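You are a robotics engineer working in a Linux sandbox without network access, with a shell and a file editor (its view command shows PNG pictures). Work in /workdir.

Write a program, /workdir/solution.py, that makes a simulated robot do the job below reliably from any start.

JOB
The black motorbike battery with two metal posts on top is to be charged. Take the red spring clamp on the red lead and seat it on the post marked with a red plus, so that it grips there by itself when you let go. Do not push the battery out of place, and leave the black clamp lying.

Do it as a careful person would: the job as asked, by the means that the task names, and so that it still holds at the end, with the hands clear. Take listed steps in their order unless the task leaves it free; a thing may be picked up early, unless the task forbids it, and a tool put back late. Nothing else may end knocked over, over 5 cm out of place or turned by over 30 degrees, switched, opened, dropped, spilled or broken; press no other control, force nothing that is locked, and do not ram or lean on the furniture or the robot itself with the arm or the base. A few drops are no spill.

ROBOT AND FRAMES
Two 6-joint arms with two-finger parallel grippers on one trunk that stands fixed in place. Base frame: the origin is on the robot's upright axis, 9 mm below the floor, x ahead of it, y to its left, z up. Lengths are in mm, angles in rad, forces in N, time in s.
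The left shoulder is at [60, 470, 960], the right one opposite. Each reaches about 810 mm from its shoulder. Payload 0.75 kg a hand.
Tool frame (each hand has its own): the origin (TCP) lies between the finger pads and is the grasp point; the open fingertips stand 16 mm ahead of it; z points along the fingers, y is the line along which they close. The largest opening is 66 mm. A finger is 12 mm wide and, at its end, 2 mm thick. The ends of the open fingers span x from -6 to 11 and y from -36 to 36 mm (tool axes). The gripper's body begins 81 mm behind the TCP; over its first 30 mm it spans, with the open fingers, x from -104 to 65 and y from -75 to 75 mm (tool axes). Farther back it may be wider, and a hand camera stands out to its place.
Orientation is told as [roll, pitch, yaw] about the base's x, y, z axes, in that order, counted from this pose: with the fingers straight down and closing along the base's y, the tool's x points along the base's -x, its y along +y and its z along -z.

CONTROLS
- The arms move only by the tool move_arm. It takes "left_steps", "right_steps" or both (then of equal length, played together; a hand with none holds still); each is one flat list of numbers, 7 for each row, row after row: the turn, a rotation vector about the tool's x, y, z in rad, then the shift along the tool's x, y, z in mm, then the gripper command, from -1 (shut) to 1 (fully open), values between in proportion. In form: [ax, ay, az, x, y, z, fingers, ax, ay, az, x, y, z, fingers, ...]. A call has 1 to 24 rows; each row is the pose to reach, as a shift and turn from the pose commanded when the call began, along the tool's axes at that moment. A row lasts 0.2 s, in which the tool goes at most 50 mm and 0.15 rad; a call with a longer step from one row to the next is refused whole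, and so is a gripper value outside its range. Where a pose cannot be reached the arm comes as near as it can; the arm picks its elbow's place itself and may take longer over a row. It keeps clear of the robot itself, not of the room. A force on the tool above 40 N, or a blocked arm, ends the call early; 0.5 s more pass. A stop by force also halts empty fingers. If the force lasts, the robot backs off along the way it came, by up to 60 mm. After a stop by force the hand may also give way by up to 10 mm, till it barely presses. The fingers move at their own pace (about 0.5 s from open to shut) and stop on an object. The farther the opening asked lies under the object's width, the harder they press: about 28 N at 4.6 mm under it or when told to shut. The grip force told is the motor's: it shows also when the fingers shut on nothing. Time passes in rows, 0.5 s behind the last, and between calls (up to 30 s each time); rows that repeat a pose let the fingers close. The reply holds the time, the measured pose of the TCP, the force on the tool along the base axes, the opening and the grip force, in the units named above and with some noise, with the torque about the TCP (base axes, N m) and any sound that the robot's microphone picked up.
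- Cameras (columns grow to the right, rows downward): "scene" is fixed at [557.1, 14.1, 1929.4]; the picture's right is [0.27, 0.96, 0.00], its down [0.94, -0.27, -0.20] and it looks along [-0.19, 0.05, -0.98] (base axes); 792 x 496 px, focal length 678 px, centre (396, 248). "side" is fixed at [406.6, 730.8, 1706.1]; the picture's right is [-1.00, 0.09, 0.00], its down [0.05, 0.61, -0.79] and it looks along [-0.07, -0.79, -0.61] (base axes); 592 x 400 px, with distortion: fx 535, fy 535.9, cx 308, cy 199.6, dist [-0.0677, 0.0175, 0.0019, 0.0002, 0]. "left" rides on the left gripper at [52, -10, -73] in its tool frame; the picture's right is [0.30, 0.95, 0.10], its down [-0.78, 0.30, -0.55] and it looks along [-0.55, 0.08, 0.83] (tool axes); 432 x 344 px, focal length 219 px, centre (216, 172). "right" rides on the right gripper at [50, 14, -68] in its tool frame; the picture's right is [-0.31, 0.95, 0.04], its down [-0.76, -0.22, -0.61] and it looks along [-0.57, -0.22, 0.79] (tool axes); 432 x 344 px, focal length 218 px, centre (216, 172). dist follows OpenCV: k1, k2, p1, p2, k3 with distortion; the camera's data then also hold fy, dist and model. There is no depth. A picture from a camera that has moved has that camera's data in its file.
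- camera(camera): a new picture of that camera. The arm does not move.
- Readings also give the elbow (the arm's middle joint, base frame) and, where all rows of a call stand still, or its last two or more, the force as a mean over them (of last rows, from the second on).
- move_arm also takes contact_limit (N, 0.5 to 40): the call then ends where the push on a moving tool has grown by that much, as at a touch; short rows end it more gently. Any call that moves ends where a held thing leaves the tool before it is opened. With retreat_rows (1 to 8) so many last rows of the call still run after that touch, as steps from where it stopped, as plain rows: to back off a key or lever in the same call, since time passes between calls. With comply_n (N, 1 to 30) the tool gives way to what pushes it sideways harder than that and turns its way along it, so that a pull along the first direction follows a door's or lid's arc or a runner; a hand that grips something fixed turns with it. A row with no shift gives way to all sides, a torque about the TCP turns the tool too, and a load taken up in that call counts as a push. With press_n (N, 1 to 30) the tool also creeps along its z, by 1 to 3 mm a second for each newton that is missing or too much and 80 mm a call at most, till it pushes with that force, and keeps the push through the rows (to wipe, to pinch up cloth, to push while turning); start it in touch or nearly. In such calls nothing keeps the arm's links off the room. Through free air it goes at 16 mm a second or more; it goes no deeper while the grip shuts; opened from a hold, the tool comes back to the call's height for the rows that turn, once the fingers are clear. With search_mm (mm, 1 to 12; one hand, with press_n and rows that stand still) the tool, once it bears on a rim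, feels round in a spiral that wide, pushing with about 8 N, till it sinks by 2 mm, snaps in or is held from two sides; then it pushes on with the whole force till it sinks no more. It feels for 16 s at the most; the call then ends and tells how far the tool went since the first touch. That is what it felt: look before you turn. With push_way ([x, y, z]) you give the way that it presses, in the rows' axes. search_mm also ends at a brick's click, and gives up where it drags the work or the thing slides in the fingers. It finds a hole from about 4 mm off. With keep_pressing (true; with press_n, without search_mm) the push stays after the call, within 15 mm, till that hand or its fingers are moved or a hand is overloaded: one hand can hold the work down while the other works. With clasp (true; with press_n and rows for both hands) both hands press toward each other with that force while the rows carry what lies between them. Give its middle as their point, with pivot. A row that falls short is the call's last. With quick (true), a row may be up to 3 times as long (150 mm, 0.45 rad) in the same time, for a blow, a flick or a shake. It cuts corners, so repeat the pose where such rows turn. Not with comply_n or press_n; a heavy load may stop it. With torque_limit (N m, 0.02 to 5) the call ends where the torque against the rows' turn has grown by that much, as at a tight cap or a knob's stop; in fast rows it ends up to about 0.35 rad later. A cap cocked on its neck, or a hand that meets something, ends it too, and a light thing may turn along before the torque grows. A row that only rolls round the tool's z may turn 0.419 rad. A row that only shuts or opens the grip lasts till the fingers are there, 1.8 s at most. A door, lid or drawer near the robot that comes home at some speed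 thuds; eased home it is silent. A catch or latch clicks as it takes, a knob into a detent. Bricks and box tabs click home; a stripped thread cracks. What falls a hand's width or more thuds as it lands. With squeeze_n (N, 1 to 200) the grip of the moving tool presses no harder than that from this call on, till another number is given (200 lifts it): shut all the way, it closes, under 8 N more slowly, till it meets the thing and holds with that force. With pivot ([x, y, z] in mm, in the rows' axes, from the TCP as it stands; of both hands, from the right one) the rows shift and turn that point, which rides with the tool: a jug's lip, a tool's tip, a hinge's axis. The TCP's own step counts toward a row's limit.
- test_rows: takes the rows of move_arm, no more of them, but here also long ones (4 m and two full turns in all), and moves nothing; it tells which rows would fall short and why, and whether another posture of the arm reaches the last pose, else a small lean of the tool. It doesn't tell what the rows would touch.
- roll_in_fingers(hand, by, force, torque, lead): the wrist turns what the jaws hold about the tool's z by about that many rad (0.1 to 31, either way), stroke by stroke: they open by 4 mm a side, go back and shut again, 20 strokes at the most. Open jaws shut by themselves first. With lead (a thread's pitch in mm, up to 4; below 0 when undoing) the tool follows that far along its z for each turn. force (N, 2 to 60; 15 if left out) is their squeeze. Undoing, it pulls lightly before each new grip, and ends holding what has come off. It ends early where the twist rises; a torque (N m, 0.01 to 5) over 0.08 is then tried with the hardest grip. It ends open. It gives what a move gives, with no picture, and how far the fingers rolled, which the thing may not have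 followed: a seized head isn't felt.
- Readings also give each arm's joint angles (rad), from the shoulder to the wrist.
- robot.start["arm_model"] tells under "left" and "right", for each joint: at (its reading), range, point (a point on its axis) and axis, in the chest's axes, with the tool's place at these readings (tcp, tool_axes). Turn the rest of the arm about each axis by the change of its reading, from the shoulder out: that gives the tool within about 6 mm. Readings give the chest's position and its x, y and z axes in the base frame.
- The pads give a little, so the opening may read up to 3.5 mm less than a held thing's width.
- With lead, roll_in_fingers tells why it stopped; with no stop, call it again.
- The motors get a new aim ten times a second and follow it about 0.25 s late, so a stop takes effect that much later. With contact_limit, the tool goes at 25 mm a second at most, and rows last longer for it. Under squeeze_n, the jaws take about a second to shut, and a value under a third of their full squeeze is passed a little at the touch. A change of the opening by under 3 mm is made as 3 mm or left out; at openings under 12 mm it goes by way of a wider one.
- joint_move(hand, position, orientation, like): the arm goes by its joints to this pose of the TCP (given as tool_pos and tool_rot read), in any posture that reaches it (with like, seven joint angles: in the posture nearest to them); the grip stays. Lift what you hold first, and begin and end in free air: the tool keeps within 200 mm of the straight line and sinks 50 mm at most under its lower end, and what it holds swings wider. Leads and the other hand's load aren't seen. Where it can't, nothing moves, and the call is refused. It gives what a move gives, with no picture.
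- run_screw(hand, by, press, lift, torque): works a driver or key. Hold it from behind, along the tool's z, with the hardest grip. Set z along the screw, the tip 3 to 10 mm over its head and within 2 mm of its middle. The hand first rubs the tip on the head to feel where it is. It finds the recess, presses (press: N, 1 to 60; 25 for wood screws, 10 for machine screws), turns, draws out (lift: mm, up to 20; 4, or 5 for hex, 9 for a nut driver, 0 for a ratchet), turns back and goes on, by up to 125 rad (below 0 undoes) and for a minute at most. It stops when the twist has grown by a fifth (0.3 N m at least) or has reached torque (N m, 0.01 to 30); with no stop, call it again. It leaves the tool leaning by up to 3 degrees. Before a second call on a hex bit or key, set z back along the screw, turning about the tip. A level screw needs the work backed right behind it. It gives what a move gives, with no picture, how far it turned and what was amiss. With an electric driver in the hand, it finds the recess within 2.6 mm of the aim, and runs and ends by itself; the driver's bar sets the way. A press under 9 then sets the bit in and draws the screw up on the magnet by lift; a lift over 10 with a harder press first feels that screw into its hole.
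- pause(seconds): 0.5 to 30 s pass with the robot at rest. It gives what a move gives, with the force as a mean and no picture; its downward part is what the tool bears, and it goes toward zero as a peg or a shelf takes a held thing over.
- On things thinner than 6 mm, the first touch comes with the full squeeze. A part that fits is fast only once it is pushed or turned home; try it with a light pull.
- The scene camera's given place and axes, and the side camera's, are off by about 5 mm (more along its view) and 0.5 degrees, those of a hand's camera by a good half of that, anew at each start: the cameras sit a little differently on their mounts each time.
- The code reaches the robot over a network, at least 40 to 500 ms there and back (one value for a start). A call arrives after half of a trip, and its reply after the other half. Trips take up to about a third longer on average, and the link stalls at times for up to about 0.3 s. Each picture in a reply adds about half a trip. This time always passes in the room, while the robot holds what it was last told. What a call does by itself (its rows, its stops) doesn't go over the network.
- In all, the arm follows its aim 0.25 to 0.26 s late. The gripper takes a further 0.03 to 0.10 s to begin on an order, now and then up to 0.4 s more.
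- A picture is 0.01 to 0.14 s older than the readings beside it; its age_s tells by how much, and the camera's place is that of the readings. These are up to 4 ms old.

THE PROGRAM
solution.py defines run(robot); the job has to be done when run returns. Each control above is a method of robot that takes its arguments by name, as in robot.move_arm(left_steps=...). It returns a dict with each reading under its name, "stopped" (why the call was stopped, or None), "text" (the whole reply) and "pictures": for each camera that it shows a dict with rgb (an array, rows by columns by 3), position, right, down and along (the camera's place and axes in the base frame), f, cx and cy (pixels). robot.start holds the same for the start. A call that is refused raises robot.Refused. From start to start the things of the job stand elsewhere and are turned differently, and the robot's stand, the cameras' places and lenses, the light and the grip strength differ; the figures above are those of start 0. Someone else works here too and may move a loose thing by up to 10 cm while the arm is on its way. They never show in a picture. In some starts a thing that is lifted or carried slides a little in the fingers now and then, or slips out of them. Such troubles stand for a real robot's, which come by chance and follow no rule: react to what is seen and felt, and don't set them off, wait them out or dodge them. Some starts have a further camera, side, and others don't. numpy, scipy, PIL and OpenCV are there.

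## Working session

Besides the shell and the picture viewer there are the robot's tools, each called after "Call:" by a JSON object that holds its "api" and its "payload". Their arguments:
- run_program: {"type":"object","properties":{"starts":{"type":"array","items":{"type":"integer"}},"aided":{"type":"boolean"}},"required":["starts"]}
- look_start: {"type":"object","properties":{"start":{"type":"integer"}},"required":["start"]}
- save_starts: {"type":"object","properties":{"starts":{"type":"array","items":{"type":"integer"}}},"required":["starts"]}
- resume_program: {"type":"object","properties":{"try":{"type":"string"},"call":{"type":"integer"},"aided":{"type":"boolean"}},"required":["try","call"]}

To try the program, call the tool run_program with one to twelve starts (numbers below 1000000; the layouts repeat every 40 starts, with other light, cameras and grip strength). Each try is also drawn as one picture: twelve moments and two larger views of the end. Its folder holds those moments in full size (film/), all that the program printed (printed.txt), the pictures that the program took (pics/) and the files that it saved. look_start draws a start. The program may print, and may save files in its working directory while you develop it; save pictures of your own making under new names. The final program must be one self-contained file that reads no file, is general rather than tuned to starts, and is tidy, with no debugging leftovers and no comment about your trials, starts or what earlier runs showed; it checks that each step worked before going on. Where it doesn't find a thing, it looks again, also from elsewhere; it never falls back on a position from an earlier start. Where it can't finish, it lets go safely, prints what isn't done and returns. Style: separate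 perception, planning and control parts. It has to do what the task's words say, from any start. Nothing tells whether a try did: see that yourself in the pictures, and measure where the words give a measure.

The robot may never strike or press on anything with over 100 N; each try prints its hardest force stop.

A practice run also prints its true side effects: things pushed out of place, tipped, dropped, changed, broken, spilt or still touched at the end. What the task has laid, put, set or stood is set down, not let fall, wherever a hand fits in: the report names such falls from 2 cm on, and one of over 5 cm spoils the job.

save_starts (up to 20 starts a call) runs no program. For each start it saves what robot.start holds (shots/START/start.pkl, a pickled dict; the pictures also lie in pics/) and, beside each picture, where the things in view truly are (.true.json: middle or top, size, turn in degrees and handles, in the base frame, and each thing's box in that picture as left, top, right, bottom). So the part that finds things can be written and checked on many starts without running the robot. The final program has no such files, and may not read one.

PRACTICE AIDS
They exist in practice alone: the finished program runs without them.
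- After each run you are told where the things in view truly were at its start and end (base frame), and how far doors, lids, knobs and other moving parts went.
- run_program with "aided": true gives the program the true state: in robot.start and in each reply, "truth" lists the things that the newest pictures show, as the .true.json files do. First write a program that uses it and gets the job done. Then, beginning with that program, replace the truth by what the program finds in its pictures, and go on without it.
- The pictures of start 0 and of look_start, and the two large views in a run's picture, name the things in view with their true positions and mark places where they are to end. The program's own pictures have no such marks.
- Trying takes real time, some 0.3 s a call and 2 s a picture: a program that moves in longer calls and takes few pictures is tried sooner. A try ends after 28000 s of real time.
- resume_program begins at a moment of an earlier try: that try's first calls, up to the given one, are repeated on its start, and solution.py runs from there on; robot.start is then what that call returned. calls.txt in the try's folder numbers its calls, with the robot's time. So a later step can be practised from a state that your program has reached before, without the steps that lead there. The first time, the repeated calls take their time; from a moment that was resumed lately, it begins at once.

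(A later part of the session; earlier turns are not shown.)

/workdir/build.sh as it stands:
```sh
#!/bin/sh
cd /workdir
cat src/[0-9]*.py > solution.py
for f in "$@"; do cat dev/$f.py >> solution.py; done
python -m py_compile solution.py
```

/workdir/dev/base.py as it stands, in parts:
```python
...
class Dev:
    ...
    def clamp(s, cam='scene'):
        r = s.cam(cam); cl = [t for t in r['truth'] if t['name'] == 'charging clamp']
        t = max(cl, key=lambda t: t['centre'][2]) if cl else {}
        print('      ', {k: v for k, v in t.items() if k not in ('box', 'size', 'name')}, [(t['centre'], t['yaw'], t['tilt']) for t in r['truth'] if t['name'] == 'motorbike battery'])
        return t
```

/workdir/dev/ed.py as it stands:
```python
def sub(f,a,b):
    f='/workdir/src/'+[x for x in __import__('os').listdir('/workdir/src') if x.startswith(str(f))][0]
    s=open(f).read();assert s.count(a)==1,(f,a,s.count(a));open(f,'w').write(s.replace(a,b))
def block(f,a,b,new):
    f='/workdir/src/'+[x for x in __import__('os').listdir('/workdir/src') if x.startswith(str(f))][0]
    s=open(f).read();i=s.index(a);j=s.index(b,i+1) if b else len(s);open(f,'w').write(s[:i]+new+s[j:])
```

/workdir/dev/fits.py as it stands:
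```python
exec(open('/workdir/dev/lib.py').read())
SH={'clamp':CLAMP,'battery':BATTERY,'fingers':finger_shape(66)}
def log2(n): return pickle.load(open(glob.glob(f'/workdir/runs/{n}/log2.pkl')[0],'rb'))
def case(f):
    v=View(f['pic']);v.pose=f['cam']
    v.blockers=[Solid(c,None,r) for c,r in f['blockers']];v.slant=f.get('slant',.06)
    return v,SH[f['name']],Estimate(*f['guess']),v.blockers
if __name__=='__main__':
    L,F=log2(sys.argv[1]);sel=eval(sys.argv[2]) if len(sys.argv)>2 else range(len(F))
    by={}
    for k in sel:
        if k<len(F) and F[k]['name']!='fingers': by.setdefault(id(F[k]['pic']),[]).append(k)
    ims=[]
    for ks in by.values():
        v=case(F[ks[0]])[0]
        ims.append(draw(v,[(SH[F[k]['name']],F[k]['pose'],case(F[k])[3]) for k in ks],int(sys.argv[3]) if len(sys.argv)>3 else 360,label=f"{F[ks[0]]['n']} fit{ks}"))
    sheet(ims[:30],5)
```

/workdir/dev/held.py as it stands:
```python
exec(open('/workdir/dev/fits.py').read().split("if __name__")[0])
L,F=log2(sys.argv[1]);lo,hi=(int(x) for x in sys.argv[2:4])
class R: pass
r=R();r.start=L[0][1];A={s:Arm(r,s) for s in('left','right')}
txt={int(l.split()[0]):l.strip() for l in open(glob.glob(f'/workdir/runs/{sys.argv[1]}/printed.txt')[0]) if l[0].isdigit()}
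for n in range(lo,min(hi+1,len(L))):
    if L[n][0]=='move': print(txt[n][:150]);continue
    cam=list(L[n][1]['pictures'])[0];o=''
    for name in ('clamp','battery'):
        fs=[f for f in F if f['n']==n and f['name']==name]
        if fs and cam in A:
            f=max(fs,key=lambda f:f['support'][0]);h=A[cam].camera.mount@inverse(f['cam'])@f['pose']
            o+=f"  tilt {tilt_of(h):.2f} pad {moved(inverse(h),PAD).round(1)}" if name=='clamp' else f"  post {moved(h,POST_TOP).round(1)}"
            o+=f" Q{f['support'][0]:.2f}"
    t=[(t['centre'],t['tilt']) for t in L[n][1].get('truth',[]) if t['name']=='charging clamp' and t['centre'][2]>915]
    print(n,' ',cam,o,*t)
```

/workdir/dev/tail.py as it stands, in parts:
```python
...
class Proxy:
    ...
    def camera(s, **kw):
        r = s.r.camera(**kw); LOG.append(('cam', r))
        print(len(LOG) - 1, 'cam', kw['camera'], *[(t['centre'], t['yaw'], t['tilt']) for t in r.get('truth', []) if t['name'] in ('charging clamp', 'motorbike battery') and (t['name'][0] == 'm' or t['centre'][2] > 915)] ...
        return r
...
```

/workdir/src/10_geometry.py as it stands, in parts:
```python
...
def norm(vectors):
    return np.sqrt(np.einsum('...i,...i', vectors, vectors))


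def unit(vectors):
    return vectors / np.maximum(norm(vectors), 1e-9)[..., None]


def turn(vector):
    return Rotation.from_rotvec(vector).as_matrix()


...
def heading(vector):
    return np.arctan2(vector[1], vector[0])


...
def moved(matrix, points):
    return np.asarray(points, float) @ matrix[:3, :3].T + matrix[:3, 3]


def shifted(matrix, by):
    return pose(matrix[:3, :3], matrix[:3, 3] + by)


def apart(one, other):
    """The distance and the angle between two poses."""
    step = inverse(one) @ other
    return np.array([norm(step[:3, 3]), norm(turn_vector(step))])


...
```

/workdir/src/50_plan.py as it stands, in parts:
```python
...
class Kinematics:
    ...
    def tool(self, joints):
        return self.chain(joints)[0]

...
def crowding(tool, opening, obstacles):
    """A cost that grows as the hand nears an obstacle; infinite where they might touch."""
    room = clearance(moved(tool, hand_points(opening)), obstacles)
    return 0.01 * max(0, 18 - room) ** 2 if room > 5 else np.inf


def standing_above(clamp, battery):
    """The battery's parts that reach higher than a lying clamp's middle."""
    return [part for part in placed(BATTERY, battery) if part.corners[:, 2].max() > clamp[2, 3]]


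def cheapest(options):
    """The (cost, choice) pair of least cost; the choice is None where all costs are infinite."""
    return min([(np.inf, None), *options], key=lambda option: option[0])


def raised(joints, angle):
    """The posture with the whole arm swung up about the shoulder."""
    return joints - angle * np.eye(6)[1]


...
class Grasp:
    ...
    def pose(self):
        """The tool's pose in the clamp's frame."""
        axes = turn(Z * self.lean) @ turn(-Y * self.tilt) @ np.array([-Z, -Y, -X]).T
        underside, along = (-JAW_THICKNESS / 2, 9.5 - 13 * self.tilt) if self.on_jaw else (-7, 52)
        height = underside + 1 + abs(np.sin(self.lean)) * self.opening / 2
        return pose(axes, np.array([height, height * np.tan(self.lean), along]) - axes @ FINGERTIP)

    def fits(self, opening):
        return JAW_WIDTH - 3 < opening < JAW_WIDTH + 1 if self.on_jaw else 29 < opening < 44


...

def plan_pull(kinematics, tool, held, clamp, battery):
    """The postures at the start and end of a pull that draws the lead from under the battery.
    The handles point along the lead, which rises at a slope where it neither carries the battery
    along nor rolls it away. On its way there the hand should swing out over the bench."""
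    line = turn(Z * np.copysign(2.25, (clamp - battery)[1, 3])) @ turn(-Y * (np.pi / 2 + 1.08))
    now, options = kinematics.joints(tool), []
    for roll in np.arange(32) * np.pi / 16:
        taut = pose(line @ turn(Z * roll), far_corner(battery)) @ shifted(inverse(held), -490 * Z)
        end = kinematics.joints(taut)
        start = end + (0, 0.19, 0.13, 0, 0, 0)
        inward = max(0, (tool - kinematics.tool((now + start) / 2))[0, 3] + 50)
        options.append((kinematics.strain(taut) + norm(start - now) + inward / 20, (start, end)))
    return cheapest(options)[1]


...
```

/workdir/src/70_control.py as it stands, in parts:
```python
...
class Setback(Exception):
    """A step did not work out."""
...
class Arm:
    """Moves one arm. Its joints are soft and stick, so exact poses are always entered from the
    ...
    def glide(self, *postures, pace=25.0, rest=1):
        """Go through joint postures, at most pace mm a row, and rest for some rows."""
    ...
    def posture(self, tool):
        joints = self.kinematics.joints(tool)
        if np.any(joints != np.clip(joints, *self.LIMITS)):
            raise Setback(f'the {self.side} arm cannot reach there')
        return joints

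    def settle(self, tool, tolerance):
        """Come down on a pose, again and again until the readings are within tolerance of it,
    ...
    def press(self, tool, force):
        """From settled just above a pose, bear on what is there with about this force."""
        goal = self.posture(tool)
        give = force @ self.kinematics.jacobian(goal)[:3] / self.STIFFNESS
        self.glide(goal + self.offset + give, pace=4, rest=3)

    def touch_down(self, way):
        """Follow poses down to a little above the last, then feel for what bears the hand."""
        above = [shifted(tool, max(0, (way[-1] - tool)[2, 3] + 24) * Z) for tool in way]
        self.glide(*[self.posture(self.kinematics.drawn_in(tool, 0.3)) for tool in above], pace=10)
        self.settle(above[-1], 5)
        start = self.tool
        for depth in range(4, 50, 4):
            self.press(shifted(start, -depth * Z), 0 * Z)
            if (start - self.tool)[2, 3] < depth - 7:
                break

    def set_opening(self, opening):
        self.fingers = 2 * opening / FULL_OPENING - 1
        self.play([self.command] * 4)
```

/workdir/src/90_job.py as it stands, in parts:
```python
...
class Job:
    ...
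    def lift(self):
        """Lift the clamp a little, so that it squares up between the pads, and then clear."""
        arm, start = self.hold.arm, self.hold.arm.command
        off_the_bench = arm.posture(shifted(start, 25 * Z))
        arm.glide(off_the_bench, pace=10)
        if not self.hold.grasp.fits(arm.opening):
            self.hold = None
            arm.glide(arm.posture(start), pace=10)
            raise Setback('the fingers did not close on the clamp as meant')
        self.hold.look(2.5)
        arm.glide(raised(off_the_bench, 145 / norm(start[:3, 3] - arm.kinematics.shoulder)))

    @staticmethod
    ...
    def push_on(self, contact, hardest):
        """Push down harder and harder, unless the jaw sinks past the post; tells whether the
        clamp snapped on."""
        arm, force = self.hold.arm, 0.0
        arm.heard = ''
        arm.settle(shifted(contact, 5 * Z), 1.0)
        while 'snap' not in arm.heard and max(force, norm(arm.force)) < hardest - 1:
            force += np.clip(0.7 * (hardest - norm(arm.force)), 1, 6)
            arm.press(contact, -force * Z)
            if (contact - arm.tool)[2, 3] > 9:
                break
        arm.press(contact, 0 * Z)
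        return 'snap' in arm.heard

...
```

View /workdir/runs/039_start12/film.png

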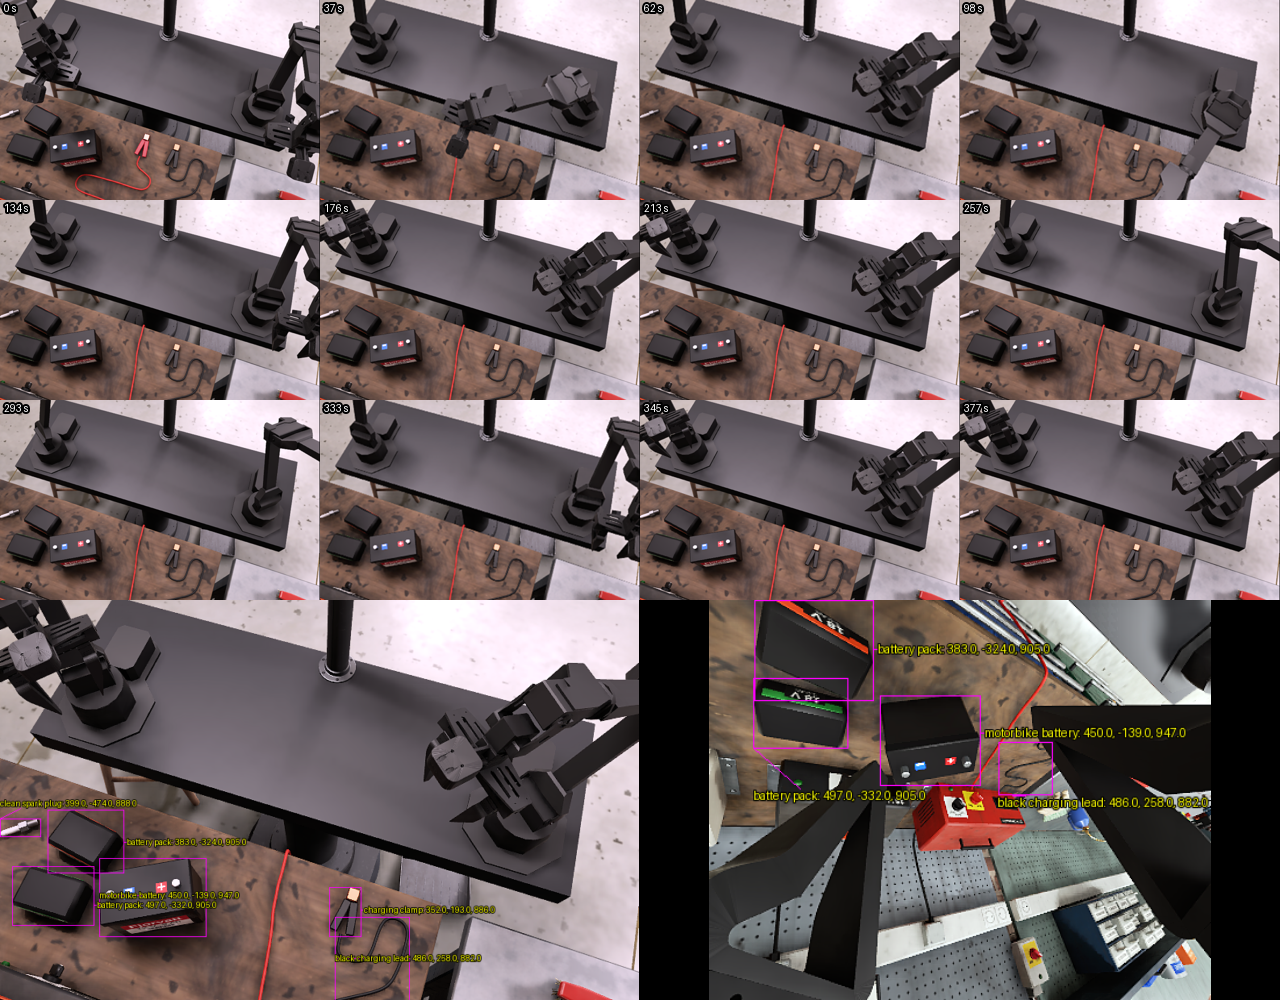

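```bash
cd /workdir && n=0; for d in runs/0{18,19,20,21,22,24,25,32,33,34,35,39}_*; do n=$((n+1)); s=$(grep -h "Setback.*\(left the tool\|slipped\)" $d/printed.txt | wc -l); if [ $s -gt 0 ]; then echo "$d $s $(grep -h "^[0-9].*left the tool" $d/printed.txt | awk '{print $3,$5,$6,$7}' | tr '\n' ' ') $(grep -o "stopped in row [0-9]*" $d/printed.txt | head -1) :: $(grep -c Setback $d/printed.txt) $(grep -o 'grips the plus\|Not done' $d/printed.txt)"; fi; done; echo $n runs; ls shots | wc -l; ls shots | tr '\n' ' '
```

```text
runs/019_start1 1 pick_up>travel [502.5, -327.1, 994.3]  stopped in row 6 :: 4 grips the plus
runs/020_start1 1 pick_up>lift [501.7, -328.8, 967.6]  stopped in row 4 :: 1 grips the plus
runs/020_start13 2 pick_up>lift [324.7, 45.8, 994.7] pick_up>lift [322.6, 37.6, 1016.9]  stopped in row 5 :: 3 grips the plus
runs/022_start55 1 pick_up>lift [377.0, 190.7, 1020.7]  stopped in row 7 :: 3 grips the plus
runs/024_start82 1 pick_up>lift [382.2, 139.5, 1020.5]  stopped in row 5 :: 2 grips the plus
runs/024_start84 1 pick_up>lift [419.4, 109.0, 1028.0]  stopped in row 6 :: 1 grips the plus
runs/032_start102 1 draw_slack>travel [345.1, 25.2, 1076.3]  stopped in row 10 :: 12 Not done
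runs/032_start62 1 pick_up>lift [373.8, 77.8, 1032.4]  stopped in row 6 :: 12 Not done
runs/039_start12 1 pick_up>lift [323.3, 88.0, 1039.0]  stopped in row 7 :: 12 Not done
runs/039_start29 1 pick_up>lift [505.3, -405.6, 1012.9]  stopped in row 5 :: 1 grips the plus
67 runs
20
0 1 10 11 12 13 14 15 16 17 18 19 2 3 4 5 6 7 8 9 
```

```bash
cd /workdir && cat > dev/drops.py <<'E'
import pickle,glob,sys,numpy as np
for d in sorted(glob.glob('/workdir/runs/*')):
    try:
        if 'left the tool' not in open(d+'/printed.txt').read(): continue
        L,_=pickle.load(open(d+'/log2.pkl','rb'))
    except Exception as e: continue
    black=None
    def red(r):
        c=[t for t in r.get('truth',[]) if t['name']=='charging clamp']
        return [(t['centre'],t['yaw'],t['tilt']) for t in c if black is None or np.linalg.norm(np.subtract(t['centre'],black))>8]
    c=red(L[0][1])
    if len(c)>1: black=c[1][0] if c[1][0][1]>c[0][0][1] else c[0][0]
    s=f'{d[14:]} {red(L[0][1])[:1]}'
    for n,(k,r) in enumerate(L):
        if r.get('stopped') and 'left the tool' in r['stopped']:
            nxt=next((red(q) for k,q in L[n+1:] if red(q)),None)
            s+=f' -> {nxt and nxt[0]}'
    print(s)
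E
python dev/drops.py; python - <<'E'
import json,glob,numpy as np
for s in range(20):
    T=json.load(open(glob.glob(f'/workdir/shots/{s}/pics/*scene*.true.json')[0]))
    T=T if isinstance(T,list) else T.get('things',T)
    b=[t for t in T if t['name']=='electrics bench']
    if s==0: print([t['name'] for t in T])
    if s<3: print(b)
E
```

```text
015_start3 [([335.0, 133.0, 878.0], -87.0, 94)] -> ([336.0, 129.0, 878.0], -85.0, 94)
016_start2 [([419.0, 142.0, 894.0], -90.0, 94)] -> ([414.0, 116.0, 894.0], -84.0, 94)
019_start1 [([524.0, -345.0, 879.0], -128.0, 94)] -> ([527.0, -344.0, 879.0], -126.0, 94)
020_start1 [([524.0, -345.0, 879.0], -128.0, 94)] -> ([519.0, -346.0, 879.0], -128.0, 94)
020_start13 [([357.0, 34.0, 885.0], -91.0, 94)] -> ([350.0, 25.0, 885.0], -85.0, 94) -> ([345.0, 32.0, 886.0], -101.0, 90)
022_start55 [([406.0, 188.0, 879.0], -94.0, 94)] -> ([380.0, 214.0, 879.0], -110.0, 94)
023_start53 [([357.0, 34.0, 885.0], -91.0, 94)] -> ([354.0, 73.0, 887.0], -106.0, 90)
023_start58 [([498.0, 112.0, 897.0], -90.0, 94)] -> ([506.0, 116.0, 897.0], -85.0, 94) -> ([523.0, 116.0, 897.0], -81.0, 94) -> ([503.0, 123.0, 897.0], -104.0, 94)
024_start82 [([419.0, 142.0, 894.0], -90.0, 94)] -> ([418.0, 137.0, 894.0], -94.0, 94)
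024_start84 [([456.0, 112.0, 894.0], -86.0, 94)] -> ([449.0, 125.0, 894.0], -103.0, 94)
032_start102 [([404.0, 63.0, 891.0], -90.0, 94)] -> ([312.0, 19.0, 802.0], -101.0, 8)
032_start62 [([404.0, 63.0, 891.0], -90.0, 94)] -> ([390.0, 35.0, 891.0], -78.0, 94)
039_start12 [([350.0, 73.0, 886.0], -91.0, 94)] -> ([263.0, 65.0, 530.0], -93.0, 1)
039_start29 [([532.0, -422.0, 891.0], -129.0, 94)] -> ([533.0, -421.0, 891.0], -127.0, 94)
['charging clamp', 'motorbike battery', 'battery pack', 'hand brush', 'battery pack', 'charging clamp', 'clean spark plug', 'black charging lead', 'tool pack charger switch', 'red charging lead']
[]
[]
[]
```

```bash
cd /workdir && python - <<'E'
exec(open('dev/ed.py').read())
sub(50,'''def plan_pull(''','''def plan_lift(kinematics, tool, clamp, battery):
    """The posture with the clamp lifted clear. Where there is room, the wrist swings it away
    from the bench's edge, about as far in as the battery stands."""
    inward, wrist = unit(clamp[:3, 2] * (1, 1, 0)), moved(tool, -kinematics.palm * Z)
    widest = np.clip((battery - tool)[:3, 3] @ inward / kinematics.palm, 0, 0.36)
    options = [(0, tool)]
    for swing in np.linspace(0, widest, 5):
        swung = pose(turn(swing * np.cross(inward, Z)), wrist) @ shifted(tool, -wrist)
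        options.append((crowding(swung, 50.0, standing_above(clamp, battery)) - swing, swung))
    joints = kinematics.joints(cheapest(options)[1])
    return raised(joints, 145 / norm(tool[:3, 3] - kinematics.shoulder))


def plan_pull(''')
sub(90,"""        off_the_bench = arm.posture(shifted(start, 25 * Z))
        arm.glide(off_the_bench, pace=10)
""","""        arm.glide(arm.posture(shifted(start, 25 * Z)), pace=10)
""")
sub(90,"""        arm.glide(raised(off_the_bench, 145 / norm(start[:3, 3] - arm.kinematics.shoulder)))
""","""        arm.glide(plan_lift(arm.kinematics, arm.command, self.first_place, self.battery))
""")
sub(70,'''    def touch_down(''','''    def land(self, tool, force):
        """Come down lightly on what lies at a pose, and again while the readings show the tool to
        have landed beside it. Returns the pose last aimed at."""
        aim, beside = tool, np.zeros(3)
        for _ in range(3):
            aim = shifted(aim, -0.7 * beside)
            self.settle(shifted(aim, 5 * Z), 1.2)
            self.press(aim, -force * Z)
            beside = (self.tool - tool)[:3, 3] * (1, 1, 0)
            if norm(beside) < 0.9 or 'snap' in self.heard:
                break
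        return aim

    def touch_down(''')
sub(90,"""        arm, force = self.hold.arm, 0.0
        arm.heard = ''
        arm.settle(shifted(contact, 5 * Z), 1.0)
""","""        arm, force = self.hold.arm, 6.0
        arm.heard = ''
        contact = arm.land(contact, force)
""")
E
cat > dev/touch.py <<'E'

_land = Arm.land
def land(arm, contact, force):
    aim = _land(arm, contact, force); keep = arm.readings
    r = arm.robot.camera(camera=arm.side)
    T = {t['name']: t for t in r.get('truth', []) if t['centre'][2] > 915}
    if 'charging clamp' in T and 'motorbike battery' in T:
        c, b = T['charging clamp'], T['motorbike battery']
        d = np.subtract(c['centre'], b['centre']) - turn(Z * np.radians(b['yaw'])) @ X * 53.8
        R = turn(Z * heading(-arm.tool[:3, 2]))
        print(f"TOUCH {arm.side[0]} true {(R.T @ d)[:2].round(1)} drift {(R.T @ (arm.tool - contact)[:3, 3]).round(1)} tilts {c['tilt']},{b['tilt']}")
    return aim
Arm.land = land
E
cat > dev/drop.py <<'E'

_lift = Job.lift; DROPS = [0]
def lift(self):
    _lift(self)
    if DROPS[0] < 3:
        DROPS[0] += 1; arm = self.hold.arm
        arm.set_opening(30); arm.set_opening(0)
        r = self.robot.camera(camera=arm.side)
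        print('DROP', arm.tool[:3, 3].round(), [(t['centre'], t['yaw'], t['tilt']) for t in r.get('truth', []) if t['name'] == 'charging clamp'])
        raise Setback('test drop')
Job.lift = lift
E
./build.sh tail touch drop
```

```text
(no output)
```

Call:
{"api": "run_program", "payload": {"starts": [12,8,57,3,69], "aided": true}}

```text
start 12: the program ran to its end; ended at 212 s after 115 calls; force stops 0; side effects: clamp red was dropped, not set down; picture: runs/040_start12/film.png
truly, at the start (base frame, mm): charging clamp middle [350.0, 73.0, 886.0], turned -91.0 degrees; motorbike battery middle [450.0, -139.0, 947.0], turned 118.0 degrees; battery pack middle [383.0, -324.0, 905.0], turned -99.0 degrees; hand brush middle [392.0, 712.0, 917.0], turned -96.0 degrees; battery pack middle [497.0, -332.0, 905.0], turned -88.0 degrees; charging clamp middle [352.0, 193.0, 886.0], turned -91.0 degrees; tool pack charger switch middle [620.0, -247.0, 936.0], turned to 0.0 degrees (shut 0.0, open 90.0); black charging lead middle [486.0, 258.0, 882.0]; clean spark plug middle [399.0, -474.0, 888.0], turned 39.0 degrees; red charging lead middle [527.0, 25.0, 882.0]; charger mode dial middle [625.0, 30.0, 964.0], turned to 0.0 degrees (shut 0.0, open 90.0)
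truly, at the end (base frame, mm): charging clamp middle [424.0, -91.0, 1058.0], turned -118.0 degrees; motorbike battery middle [450.0, -139.0, 947.0], turned 118.0 degrees; clean spark plug middle [399.0, -474.0, 888.0], turned 39.0 degrees; battery pack middle [383.0, -324.0, 905.0], turned -99.0 degrees; hand brush middle [392.0, 712.0, 917.0], turned -96.0 degrees; battery pack middle [497.0, -332.0, 905.0], turned -88.0 degrees; sooty spark plug middle [469.0, -630.0, 888.0], turned 19.0 degrees; black charging lead middle [486.0, 258.0, 882.0]; charging clamp middle [352.0, 193.0, 886.0], turned -91.0 degrees; spark plug tester switch middle [613.0, -617.0, 936.0], turned to 0.0 degrees (shut 0.0, open 90.0); spark plug tester hood middle [710.0, -594.0, 1055.0], turned to -0.0 degrees (shut 0.0, open 100.0)
truly, parts that move: tool pack charger switch turns from 0 (shut) to 90 (open) degrees: 0 at the start, 0 to 0 on the way, 0 at the end; charger mode dial turns from 0 (shut) to 90 (open) degrees: 0 at the start, 0 to 0 on the way, 0 at the end; spark plug tester switch turns from 0 (shut) to 90 (open) degrees: 0 at the start, 0 to 0 on the way, 0 at the end; spark plug tester hood turns from 0 (shut) to 100 (open) degrees: -0 at the start, -0 to -0 on the way, -0 at the end; battery charger switch turns from 0 (shut) to 90 (open) degrees: 0 at the start, 0 to 0 on the way, -0 at the end; electrics bench first drawer slides from 0 (shut) to 440 (open) mm: 0 at the start, 0 to 0 on the way, 0 at the end; electrics bench second drawer slides from 0 (shut) to 440 (open) mm: 0 at the start, 0 to 0 on the way, 0 at the end; electrics bench third drawer slides from 0 (shut) to 440 (open) mm: 0 at the start, 0 to 0 on the way, 0 at the end

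start 8: the program ran to its end; ended at 423 s after 204 calls; force stops 0; side effects: clamp red was dropped, not set down; picture: runs/040_start8/film.png
truly, at the start (base frame, mm): charging clamp middle [344.0, 152.0, 885.0], turned -84.0 degrees; motorbike battery middle [425.0, 15.0, 946.0], turned 96.0 degrees; charging clamp middle [331.0, 272.0, 885.0], turned -84.0 degrees; red charging lead middle [518.0, 133.0, 881.0]; clean spark plug middle [549.0, -432.0, 887.0], turned 58.0 degrees; charger mode dial middle [623.0, 146.0, 963.0], turned to 0.0 degrees (shut 0.0, open 90.0); battery pack middle [413.0, -223.0, 904.0], turned -91.0 degrees; black charging lead middle [473.0, 367.0, 881.0]; sooty spark plug middle [554.0, -529.0, 887.0], turned 26.0 degrees; battery charger switch middle [614.0, 218.0, 935.0], turned to 0.0 degrees (shut 0.0, open 90.0); battery pack middle [526.0, -234.0, 904.0], turned -80.0 degrees; electrics bench first drawer middle [517.0, 122.0, 759.0], slid to 0.0 (shut 0.0, open 440.0)
truly, at the end (base frame, mm): charging clamp middle [419.0, 68.0, 1057.0], turned -154.0 degrees; motorbike battery middle [425.0, 14.0, 946.0], turned 96.0 degrees; clean spark plug middle [549.0, -432.0, 887.0], turned 58.0 degrees; battery pack middle [413.0, -223.0, 904.0], turned -91.0 degrees; sooty spark plug middle [554.0, -529.0, 887.0], turned 26.0 degrees; black charging lead middle [473.0, 367.0, 881.0]; charging clamp middle [331.0, 272.0, 885.0], turned -84.0 degrees; hand brush middle [302.0, 791.0, 917.0], turned -89.0 degrees; battery pack middle [526.0, -234.0, 904.0], turned -80.0 degrees
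truly, parts that move: charger mode dial turns from 0 (shut) to 90 (open) degrees: 0 at the start, 0 to 0 on the way, 0 at the end; battery charger switch turns from 0 (shut) to 90 (open) degrees: 0 at the start, 0 to 0 on the way, 0 at the end; electrics bench first drawer slides from 0 (shut) to 440 (open) mm: 0 at the start, 0 to 0 on the way, 0 at the end; electrics bench second drawer slides from 0 (shut) to 440 (open) mm: 63.7 at the start, 63.7 to 63.7 on the way, 63.7 at the end; tool pack charger switch turns from 0 (shut) to 90 (open) degrees: 0 at the start, 0 to 0 on the way, 0 at the end; electrics bench third drawer slides from 0 (shut) to 440 (open) mm: 0 at the start, 0 to 0 on the way, 0 at the end

start 57: the program ran to its end; ended at 242 s after 131 calls; force stops 0; side effects: clamp red was dropped, not set down; picture: runs/040_start57/film.png
truly, at the start (base frame, mm): charging clamp middle [344.0, 96.0, 879.0], turned -91.0 degrees; motorbike battery middle [396.0, -13.0, 939.0], turned -9.0 degrees; charging clamp middle [345.0, 216.0, 879.0], turned -91.0 degrees; battery pack middle [355.0, -292.0, 897.0], turned -71.0 degrees; black charging lead middle [457.0, 263.0, 875.0]; red charging lead middle [506.0, 55.0, 875.0]; battery pack middle [490.0, -295.0, 897.0], turned -85.0 degrees; battery charger switch middle [620.0, 127.0, 928.0], turned to 0.0 degrees (shut 0.0, open 90.0); charger mode dial middle [619.0, 54.0, 956.0], turned to 0.0 degrees (shut 0.0, open 90.0); tool pack charger switch middle [615.0, -223.0, 928.0], turned to 0.0 degrees (shut 0.0, open 90.0)
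truly, at the end (base frame, mm): charging clamp middle [449.0, -21.0, 1051.0], turned -161.0 degrees; motorbike battery middle [396.0, -13.0, 939.0], turned -9.0 degrees; clean spark plug middle [464.0, -521.0, 880.0], turned 36.0 degrees; battery pack middle [355.0, -292.0, 897.0], turned -71.0 degrees; sooty spark plug middle [465.0, -607.0, 880.0], turned 19.0 degrees; battery pack middle [490.0, -295.0, 897.0], turned -85.0 degrees; black charging lead middle [457.0, 263.0, 875.0]; charging clamp middle [345.0, 216.0, 879.0], turned -91.0 degrees; spark plug tester switch middle [609.0, -593.0, 928.0], turned to 0.0 degrees (shut 0.0, open 90.0); spark plug tester hood middle [706.0, -570.0, 1048.0], turned to -0.0 degrees (shut 0.0, open 100.0)
truly, parts that move: battery charger switch turns from 0 (shut) to 90 (open) degrees: 0 at the start, 0 to 0 on the way, 0 at the end; charger mode dial turns from 0 (shut) to 90 (open) degrees: 0 at the start, 0 to 0 on the way, 0 at the end; tool pack charger switch turns from 0 (shut) to 90 (open) degrees: 0 at the start, 0 to 0 on the way, 0 at the end; spark plug tester switch turns from 0 (shut) to 90 (open) degrees: 0 at the start, 0 to 0 on the way, 0 at the end; spark plug tester hood turns from 0 (shut) to 100 (open) degrees: -0 at the start, -0 to -0 on the way, -0 at the end; electrics bench first drawer slides from 0 (shut) to 440 (open) mm: 0 at the start, 0 to 0 on the way, 0 at the end; electrics bench second drawer slides from 0 (shut) to 440 (open) mm: 0 at the start, 0 to 0 on the way, 0 at the end; electrics bench third drawer slides from 0 (shut) to 440 (open) mm: 0 at the start, 0 to 0 on the way, 0 at the end

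start 3: the program ran to its end; ended at 327 s after 165 calls; force stops 0; side effects: clamp red was dropped, not set down; picture: runs/040_start3/film.png
truly, at the start (base frame, mm): charging clamp middle [335.0, 133.0, 878.0], turned -87.0 degrees; motorbike battery middle [475.0, -102.0, 938.0], turned 159.0 degrees; battery pack middle [380.0, -256.0, 896.0], turned -97.0 degrees; charging clamp middle [329.0, 253.0, 878.0], turned -87.0 degrees; red charging lead middle [506.0, 97.0, 874.0]; battery pack middle [497.0, -256.0, 896.0], turned -97.0 degrees; charger mode dial middle [613.0, 110.0, 956.0], turned to 0.0 degrees (shut 0.0, open 90.0); black charging lead middle [463.0, 331.0, 874.0]; battery charger switch middle [609.0, 183.0, 928.0], turned to 0.0 degrees (shut 0.0, open 90.0); tool pack charger switch middle [627.0, -167.0, 928.0], turned to 0.0 degrees (shut 0.0, open 90.0); clean spark plug middle [440.0, -438.0, 880.0], turned 55.0 degrees
truly, at the end (base frame, mm): charging clamp middle [424.0, -83.0, 1050.0], turned -122.0 degrees; motorbike battery middle [475.0, -102.0, 938.0], turned 159.0 degrees; clean spark plug middle [440.0, -438.0, 880.0], turned 55.0 degrees; sooty spark plug middle [439.0, -567.0, 880.0], turned 4.0 degrees; black charging lead middle [463.0, 331.0, 874.0]; battery pack middle [380.0, -256.0, 896.0], turned -97.0 degrees; charging clamp middle [329.0, 253.0, 878.0], turned -87.0 degrees; battery pack middle [497.0, -256.0, 896.0], turned -97.0 degrees; spark plug tester switch middle [647.0, -536.0, 928.0], turned to 0.0 degrees (shut 0.0, open 90.0)
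truly, parts that move: charger mode dial turns from 0 (shut) to 90 (open) degrees: 0 at the start, 0 to 0 on the way, 0 at the end; battery charger switch turns from 0 (shut) to 90 (open) degrees: 0 at the start, 0 to 0 on the way, -0 at the end; tool pack charger switch turns from 0 (shut) to 90 (open) degrees: 0 at the start, 0 to 0 on the way, 0 at the end; spark plug tester switch turns from 0 (shut) to 90 (open) degrees: 0 at the start, 0 to 0 on the way, 0 at the end; electrics bench first drawer slides from 0 (shut) to 440 (open) mm: 0 at the start, 0 to 0 on the way, 0 at the end; electrics bench second drawer slides from 0 (shut) to 440 (open) mm: 0 at the start, 0 to 0 on the way, 0 at the end; electrics bench third drawer slides from 0 (shut) to 440 (open) mm: 47.8 at the start, 47.8 to 47.8 on the way, 47.8 at the end

start 69: the program ran to its end; ended at 232 s after 113 calls; force stops 0; side effects: clamp red was dropped, not set down; picture: runs/040_start69/film.png
truly, at the start (base frame, mm): charging clamp middle [532.0, -422.0, 891.0], turned -129.0 degrees; motorbike battery middle [514.0, -673.0, 954.0], turned -64.0 degrees; charging clamp middle [607.0, -328.0, 891.0], turned -129.0 degrees; screwdriver middle [473.0, -439.0, 755.0], turned -127.0 degrees
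truly, at the end (base frame, mm): charging clamp middle [532.0, -725.0, 1065.0], turned -98.0 degrees; motorbike battery middle [514.0, -673.0, 954.0], turned -64.0 degrees; battery pack middle [311.0, -733.0, 910.0], turned -125.0 degrees; red charging lead middle [617.0, -644.0, 971.0]; charging clamp middle [607.0, -328.0, 891.0], turned -129.0 degrees
truly, parts that move: charger mode dial turns from 0 (shut) to 90 (open) degrees: 0 at the start, 0 to 0 on the way, 0 at the end; electrics bench first drawer slides from 0 (shut) to 440 (open) mm: 58.9 at the start, 58.9 to 58.9 on the way, 58.9 at the end; battery charger switch turns from 0 (shut) to 90 (open) degrees: 0 at the start, 0 to 0 on the way, 0 at the end; electrics bench second drawer slides from 0 (shut) to 440 (open) mm: 32.8 at the start, 32.8 to 32.8 on the way, 32.8 at the end; tool pack charger switch turns from 0 (shut) to 90 (open) degrees: 0 at the start, 0 to 0 on the way, 0 at the end; electrics bench third drawer slides from 0 (shut) to 440 (open) mm: 0 at the start, 0 to 0 on the way, 0 at the end; injectors drawer slides from 0 (shut) to 133 (open) mm: 25.7 at the start, 25.7 to 25.7 on the way, 25.7 at the end
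```

```bash
cd /workdir && for d in runs/040_*; do echo $d; grep -h "TOUCH\|Setback\|DROP" $d/printed.txt | grep -v "test drop" | uniq -c | cut -c5-110 | sed 's/\.0//g'; done
```

```text
runs/040_start12
  1 DROP [ 392.   84. 1039.] [([402, 70, 886], -96, 94), ([352, 193, 886], -91, 94)]
  1 DROP [ 442.   85. 1047.] [([465, 86, 886], -104, 94), ([352, 193, 886], -91, 94)]
  1 DROP [ 460.  101. 1048.] [([448, 132, 886], -121, 94), ([352, 193, 886], -91, 94)]
  1 TOUCH l true [-1.3 -0.1] drift [0.2 0.1 1.3] tilts 3,0
runs/040_start3
  1 DROP [ 370.  137. 1042.] [([358, 141, 878], -82, 94), ([329, 253, 878], -87, 94)]
  1 DROP [ 394.  142. 1041.] [([410, 153, 878], -98, 94), ([329, 253, 878], -87, 94)]
  1 DROP [ 446.  161. 1040.] [([448, 151, 878], -84, 94), ([329, 253, 878], -87, 94)]
  1 Setback: the clamp has shifted too far between the fingers.
  1 TOUCH l true [-2.6 -0. ] drift [-0.8 -0.3  2.8] tilts 5,0
  1 TOUCH l true [-2.6 -0.1] drift [-0.2 -0.   1.1] tilts 1,0
runs/040_start57
  1 Setback: the left arm: stopped in row 7 (left hand): the held thing left the tool; the commanded pose 
  1 DROP [ 389.   81. 1030.] [([384, 86, 879], -77, 94), ([345, 216, 879], -91, 94)]
  1 DROP [ 390.   91. 1036.] [([382, 79, 879], -79, 94), ([345, 216, 879], -91, 94)]
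  1 DROP [ 390.   79. 1026.] [([407, 76, 879], -82, 94), ([345, 216, 879], -91, 94)]
  1 TOUCH l true [-0.8 -0.7] drift [-0.2  0.3  2.7] tilts 0,0
runs/040_start69
  1 DROP [ 554. -450. 1052.] [([607, -424, 891], -145, 94), ([607, -328, 891], -129, 94)]
  1 DROP [ 634. -447. 1057.] [([645, -455, 891], -163, 94), ([607, -328, 891], -129, 94)]
  1 DROP [ 669. -462. 1058.] [([704, -459, 891], 167, 94), ([607, -328, 891], -129, 94)]
  1 TOUCH r true [6.5 2.9] drift [-0.4 -1.3 -0.8] tilts 4,3
runs/040_start8
  1 DROP [ 372.  161. 1051.] [([366, 174, 885], -91, 94), ([331, 272, 885], -84, 94)]
  1 DROP [ 391.  183. 1047.] [([408, 161, 885], -73, 94), ([331, 272, 885], -84, 94)]
  1 DROP [ 395.  162. 1051.] [([382, 154, 885], -75, 94), ([331, 272, 885], -84, 94)]
  2 Setback: the clamp has shifted too far between the fingers.
  1 TOUCH l true [1.1 1. ] drift [-0.  -0.   0.6] tilts 2,0
  1 TOUCH l true [-0.7 -0.3] drift [ 0.6 -1.4  1.1] tilts 1,0
```

```bash
cd /workdir && export OMP_NUM_THREADS=1 OPENBLAS_NUM_THREADS=1; for r in 3 8; do for n in $(grep -B30 "shifted too far" runs/040_start$r/printed.txt | grep -B1000 "shifted" | awk '/^[0-9]/{n=$1} /shifted/{print n}'); do echo == $r $n; python dev/held.py 040_start$r $((n-7)) $((n+1)) | cut -c1-140; done; done
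```

```text
== 3 91
84 l take_hold>settle 150.6 [419.8, 148.4, 889.3] e,w 0.98 1.517 F [4.2, -2.2, 4.7] gap 42.0
85   left   tilt 0.23 pad [ 1.5 -0.2  9.2] Q0.92
86 l pick_up>take_hold>set_opening 152.6 [419.6, 148.3, 888.9] e,w 0.98 1.515 F [6.85, -3.55, 7.55] gap 20.9
87 l lift>lift 154.0 [416.0, 149.2, 899.9] e,w 0.94 1.576 F [-10.7, 6.6, -5.5] gap 20.9
88   left   tilt 0.22 pad [0.8 0.  9.1] Q0.87
89 l lift>lift 156.7 [459.7, 152.5, 1038.5] e,w 0.95 1.386 F [3.9, -4.0, -4.2] gap 20.9
90   scene  ([490.0, 155.0, 1041.0], 70)
91   left   tilt -1.12 pad [ 1.  -0.3  7.3] Q0.54 ([490.0, 155.0, 1041.0], 70)
92   left   tilt -1.12 pad [ 1.1 -0.1  5.1] Q0.58 ([490.0, 155.0, 1041.0], 70)
== 8 99
92 l take_hold>settle 176.2 [356.7, 147.3, 905.7] e,w 1.39 1.3 F [5.5, -1.6, 10.5] gap 41.8
93   left   tilt 0.37 pad [ 5.  -0.3  7.7] Q0.94
94 l pick_up>take_hold>set_opening 178.7 [356.4, 146.8, 904.1] e,w 1.4 1.297 F [5.16, -1.48, 8.0] gap 21.1
95 l lift>lift 180.2 [351.9, 148.9, 911.8] e,w 1.37 1.356 F [-4.7, 2.3, -6.9] gap 21.1
96   left   tilt 0.43 pad [2.2 0.1 7.9] Q0.90
97 l lift>lift 183.2 [390.8, 157.8, 1047.0] e,w 1.37 1.175 F [10.2, -7.1, 0.3] gap 21.1
98   scene  ([419.0, 163.0, 1046.0], 68)
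99   left   tilt -1.06 pad [-3.5 -0.1 16.5] Q0.79 ([419.0, 163.0, 1046.0], 68)
100   left   tilt -1.08 pad [-3.4 -0.2 16.1] Q0.80 ([419.0, 163.0, 1046.0], 68)
== 8 131
124 l take_hold>settle 240.0 [323.1, 170.7, 898.8] e,w 1.46 1.328 F [3.8, -1.4, 7.1] gap 42.2
125   left   tilt 0.22 pad [ 0.7 -0.2  9.7] Q0.90
126 l pick_up>take_hold>set_opening 242.9 [323.0, 172.2, 898.8] e,w 1.46 1.335 F [2.46, 0.93, 8.96] gap 21.1
127 l lift>lift 244.5 [317.9, 173.8, 905.5] e,w 1.44 1.388 F [-1.6, 2.9, -8.1] gap 21.1
128   left   tilt 0.23 pad [ 0.2 -0.1  9.3] Q0.86
129 l lift>lift 247.7 [383.6, 182.4, 1051.4] e,w 1.43 1.141 F [6.4, -4.9, -2.9] gap 21.1
130   scene  ([413.0, 182.0, 1060.0], 61)
131   left   tilt -1.07 pad [-4.   0.1 13.6] Q0.68 ([413.0, 182.0, 1060.0], 61)
132   left   tilt -1.07 pad [-4.   0.1 13.5] Q0.70 ([413.0, 182.0, 1060.0], 61)
```

```bash
cd /workdir && export OMP_NUM_THREADS=1 OPENBLAS_NUM_THREADS=1; cat dev/full.py dev/fits.py | head -60; grep -A18 "^99 cam" runs/040_start8/printed.txt | cut -c1-120; python dev/full.py 560 3 None 040_start8:99,131 040_start3:91
```

```text
exec(open('/workdir/dev/fits.py').read().split("if __name__")[0])
# full.py size cols box run:n,n run:n
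size,cols,bx=int(sys.argv[1]),int(sys.argv[2]),eval(sys.argv[3])
ims=[]
for a in sys.argv[4:]:
  run,ns=a.split(':');L,F=log2(run)
  for n in map(int,ns.split(',')):
    ks=[k for k,f in enumerate(F) if f['n']==n and f['name']!='fingers']
    ks=list({F[k]['name']:k for k in sorted(ks,key=lambda k:sum(F[k]['support']))}.values())
    if ks: v=case(F[ks[0]])[0]
    else: v=View(list(L[n][1]['pictures'].values())[0])
    items=[(SH[F[k]['name']],F[k]['pose'],case(F[k])[3]) for k in ks]
    if not items: items=[(CLAMP,v.pose@pose(place=(0,0,-500)),())]
    ims.append(draw(v,items,size,label=f"{run} {n} fit{ks}",box_=bx or (*(v.size/2),v.size.max()/2)))
sheet(ims,cols)
exec(open('/workdir/dev/lib.py').read())
SH={'clamp':CLAMP,'battery':BATTERY,'fingers':finger_shape(66)}
def log2(n): return pickle.load(open(glob.glob(f'/workdir/runs/{n}/log2.pkl')[0],'rb'))
def case(f):
    v=View(f['pic']);v.pose=f['cam']
    v.blockers=[Solid(c,None,r) for c,r in f['blockers']];v.slant=f.get('slant',.06)
    return v,SH[f['name']],Estimate(*f['guess']),v.blockers
if __name__=='__main__':
    L,F=log2(sys.argv[1]);sel=eval(sys.argv[2]) if len(sys.argv)>2 else range(len(F))
    by={}
    for k in sel:
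        if k<len(F) and F[k]['name']!='fingers': by.setdefault(id(F[k]['pic']),[]).append(k)
    ims=[]
    for ks in by.values():
        v=case(F[ks[0]])[0]
        ims.append(draw(v,[(SH[F[k]['name']],F[k]['pose'],case(F[k])[3]) for k in ks],int(sys.argv[3]) if len(sys.argv)>3 else 360,label=f"{F[ks[0]]['n']} fit{ks}"))
    sheet(ims[:30],5)
99 cam left ([419.0, 163.0, 1046.0], -82.0, 68) ([425.0, 15.0, 946.0], 96.0, 0)
      fit72 clamp [ 381.7  150.8 1036.5] d [ 0.2  0.  -0.1] [-0.8 -0.1 -0.7] Q 0.55
      fit73 clamp [ 381.7  150.8 1036.5] d [ 0.2  0.  -0.1] [-0.8 -0.1 -0.7] Q 0.55
      fit74 clamp [ 381.6  150.8 1036.6] d [ 0.3  0.  -0.1] [-0.8 -0.2 -0.7] Q 0.55
      fit75 clamp [ 385.7  155.7 1044.5] d [0.1 0.1 3.8] [0.  5.7 0.1] Q 0.04
      fit76 clamp [ 385.4  155.4 1044.4] d [0.8 0.3 3.5] [-0.1  0.7 -0. ] Q 0.08
      fit77 clamp [ 382.4  161.2 1055. ] d [ 5.5  0.1 -8.6] [-0.2  0.7 -0.2] Q 0.79
      fit78 clamp [ 380.9  153.1 1040.6] d [-3.3 -0.   3.4] [ 0.2  5.1 -0.2] Q 0.1
      fit79 clamp [ 379.1  158.6 1050.8] d [ 7.  -0.2 -5.4] [0.8 6.3 0.2] Q 0.22
      fit80 clamp [ 383.8  150.1 1034.5] d [-6.1 -0.1  6. ] [ 1.1 36.8 -0.1] Q 0.61
      fit81 clamp [ 382.4  151.6 1037.4] d [-2.2 -0.2  2.5] [ 1.2 18.3  0. ] Q 0.53
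      fit82 clamp [ 381.6  150.8 1036.6] d [-1.6  0.   0.6] [-0.9 14.2 -0.6] Q 0.56
      fit83 clamp [ 381.7  150.9 1036.5] d [ 0.3 -0.  -0.1] [-0.8 -0.1 -0.7] Q 0.54
      fit84 clamp [ 381.7  150.8 1036.5] d [ 2.3 -0.  -0.4] [ -0.7 -14.5  -0.7] Q 0.55
      fit85 clamp [ 384.7  151.  1036.3] d [1.7 0.1 1.5] [-0.2 -9.   0.2] Q 0.35
      fit86 clamp [ 384.7  151.  1036.3] d [3.4 0.1 1.6] [ -0.3 -23.3   0.1] Q 0.35
Setback: the clamp has shifted too far between the fingers.
100 cam left ([419.0, 163.0, 1046.0], -82.0, 68) ([425.0, 15.0, 946.0], 96.0, 0)
      fit87 clamp [ 382.8  161.1 1054.7] d [0.2 0.1 0.5] [-0.2 -0.7 -0.3] Q 0.8
```

View /tmp/a.png

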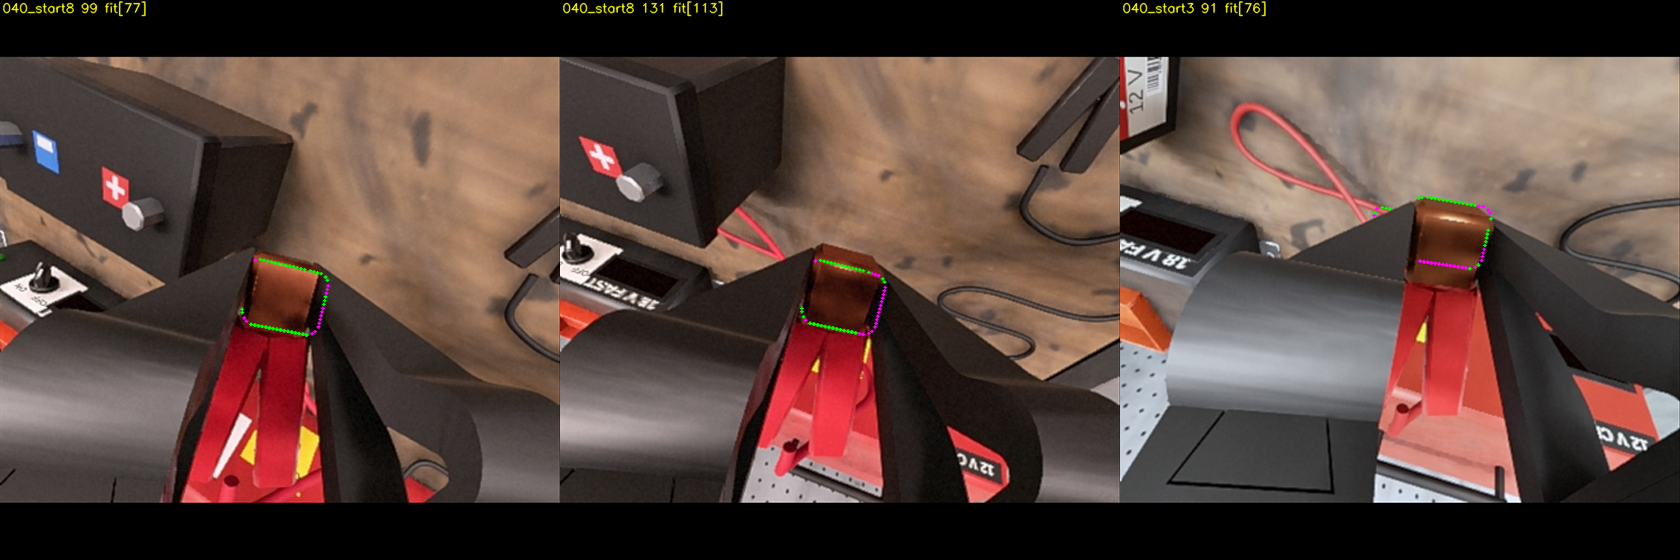

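```bash
cd /workdir && export OMP_NUM_THREADS=1 OPENBLAS_NUM_THREADS=1; cat > /tmp/t.py <<'E'
exec(open('/workdir/dev/fits.py').read().split("if __name__")[0])
import collections
args=[]
for d in sorted(glob.glob('/workdir/runs/0[234]*')):
    try: L,F=log2(d[14:])
    except Exception: continue
    by=collections.defaultdict(list)
    for f in F:
        if f['name']=='clamp': by[f['n']].append(f)
    for n,fs in by.items():
        if len(fs)>=13:
            q=[f['support'][0] for f in fs];k=int(np.argmax(q[3:]))+3
            print(d[14:],n,'likely %.2f slid %.2f (turn %.2f) swung %.2f (turn %.2f)'%(q[0],q[2],apart(fs[2]['pose'],fs[0]['guess'][0])[1],q[k],apart(fs[k]['pose'],fs[0]['guess'][0])[1]));args.append(f'{d[14:]}:{n}')
print(*args,file=open('/tmp/args','w'))
E
python /tmp/t.py; python dev/full.py 300 6 None $(cat /tmp/args)
```

```text
020_start13 60 likely 0.37 slid 0.18 (turn 1.88) swung 0.79 (turn 0.73)
021_start9 23 likely 0.59 slid 0.30 (turn 1.93) swung 0.67 (turn 0.03)
021_start9 25 likely 0.61 slid 0.27 (turn 1.88) swung 0.69 (turn 0.16)
022_start55 58 likely 0.24 slid 0.30 (turn 2.01) swung 0.90 (turn 1.10)
023_start53 36 likely 0.29 slid 0.13 (turn 2.00) swung 0.73 (turn 0.81)
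023_start53 108 likely 0.32 slid 0.15 (turn 2.08) swung 0.87 (turn 0.59)
025_start138 43 likely 0.31 slid 0.36 (turn 0.37) swung 0.52 (turn 0.58)
025_start138 46 likely 0.55 slid 0.59 (turn 0.09) swung 0.59 (turn 0.09)
025_start22 22 likely 0.59 slid 0.85 (turn 0.46) swung 0.87 (turn 0.46)
025_start22 24 likely 0.29 slid 0.30 (turn 0.23) swung 0.68 (turn 0.89)
025_start93 25 likely 0.38 slid 0.81 (turn 0.40) swung 0.81 (turn 0.40)
025_start93 42 likely 0.23 slid 0.41 (turn 0.27) swung 0.92 (turn 1.26)
033_start102 28 likely 0.50 slid 0.70 (turn 0.03) swung 0.51 (turn 0.07)
033_start53 30 likely 0.50 slid 0.75 (turn 0.12) swung 0.67 (turn 0.15)
035_start29 80 likely 0.55 slid 0.83 (turn 0.04) swung 0.82 (turn 0.04)
035_start29 118 likely 0.60 slid 0.59 (turn 0.02) swung 0.62 (turn 0.14)
040_start12 92 likely 0.56 slid 0.55 (turn 0.10) swung 0.56 (turn 0.10)
040_start3 91 likely 0.48 slid 0.49 (turn 0.02) swung 0.54 (turn 1.34)
040_start3 92 likely 0.50 slid 0.58 (turn 0.00) swung 0.48 (turn 0.01)
040_start8 99 likely 0.55 slid 0.55 (turn 0.02) swung 0.79 (turn 1.49)
040_start8 131 likely 0.41 slid 0.45 (turn 0.10) swung 0.68 (turn 1.30)
040_start8 163 likely 0.44 slid 0.48 (turn 0.10) swung 0.50 (turn 0.11)
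```

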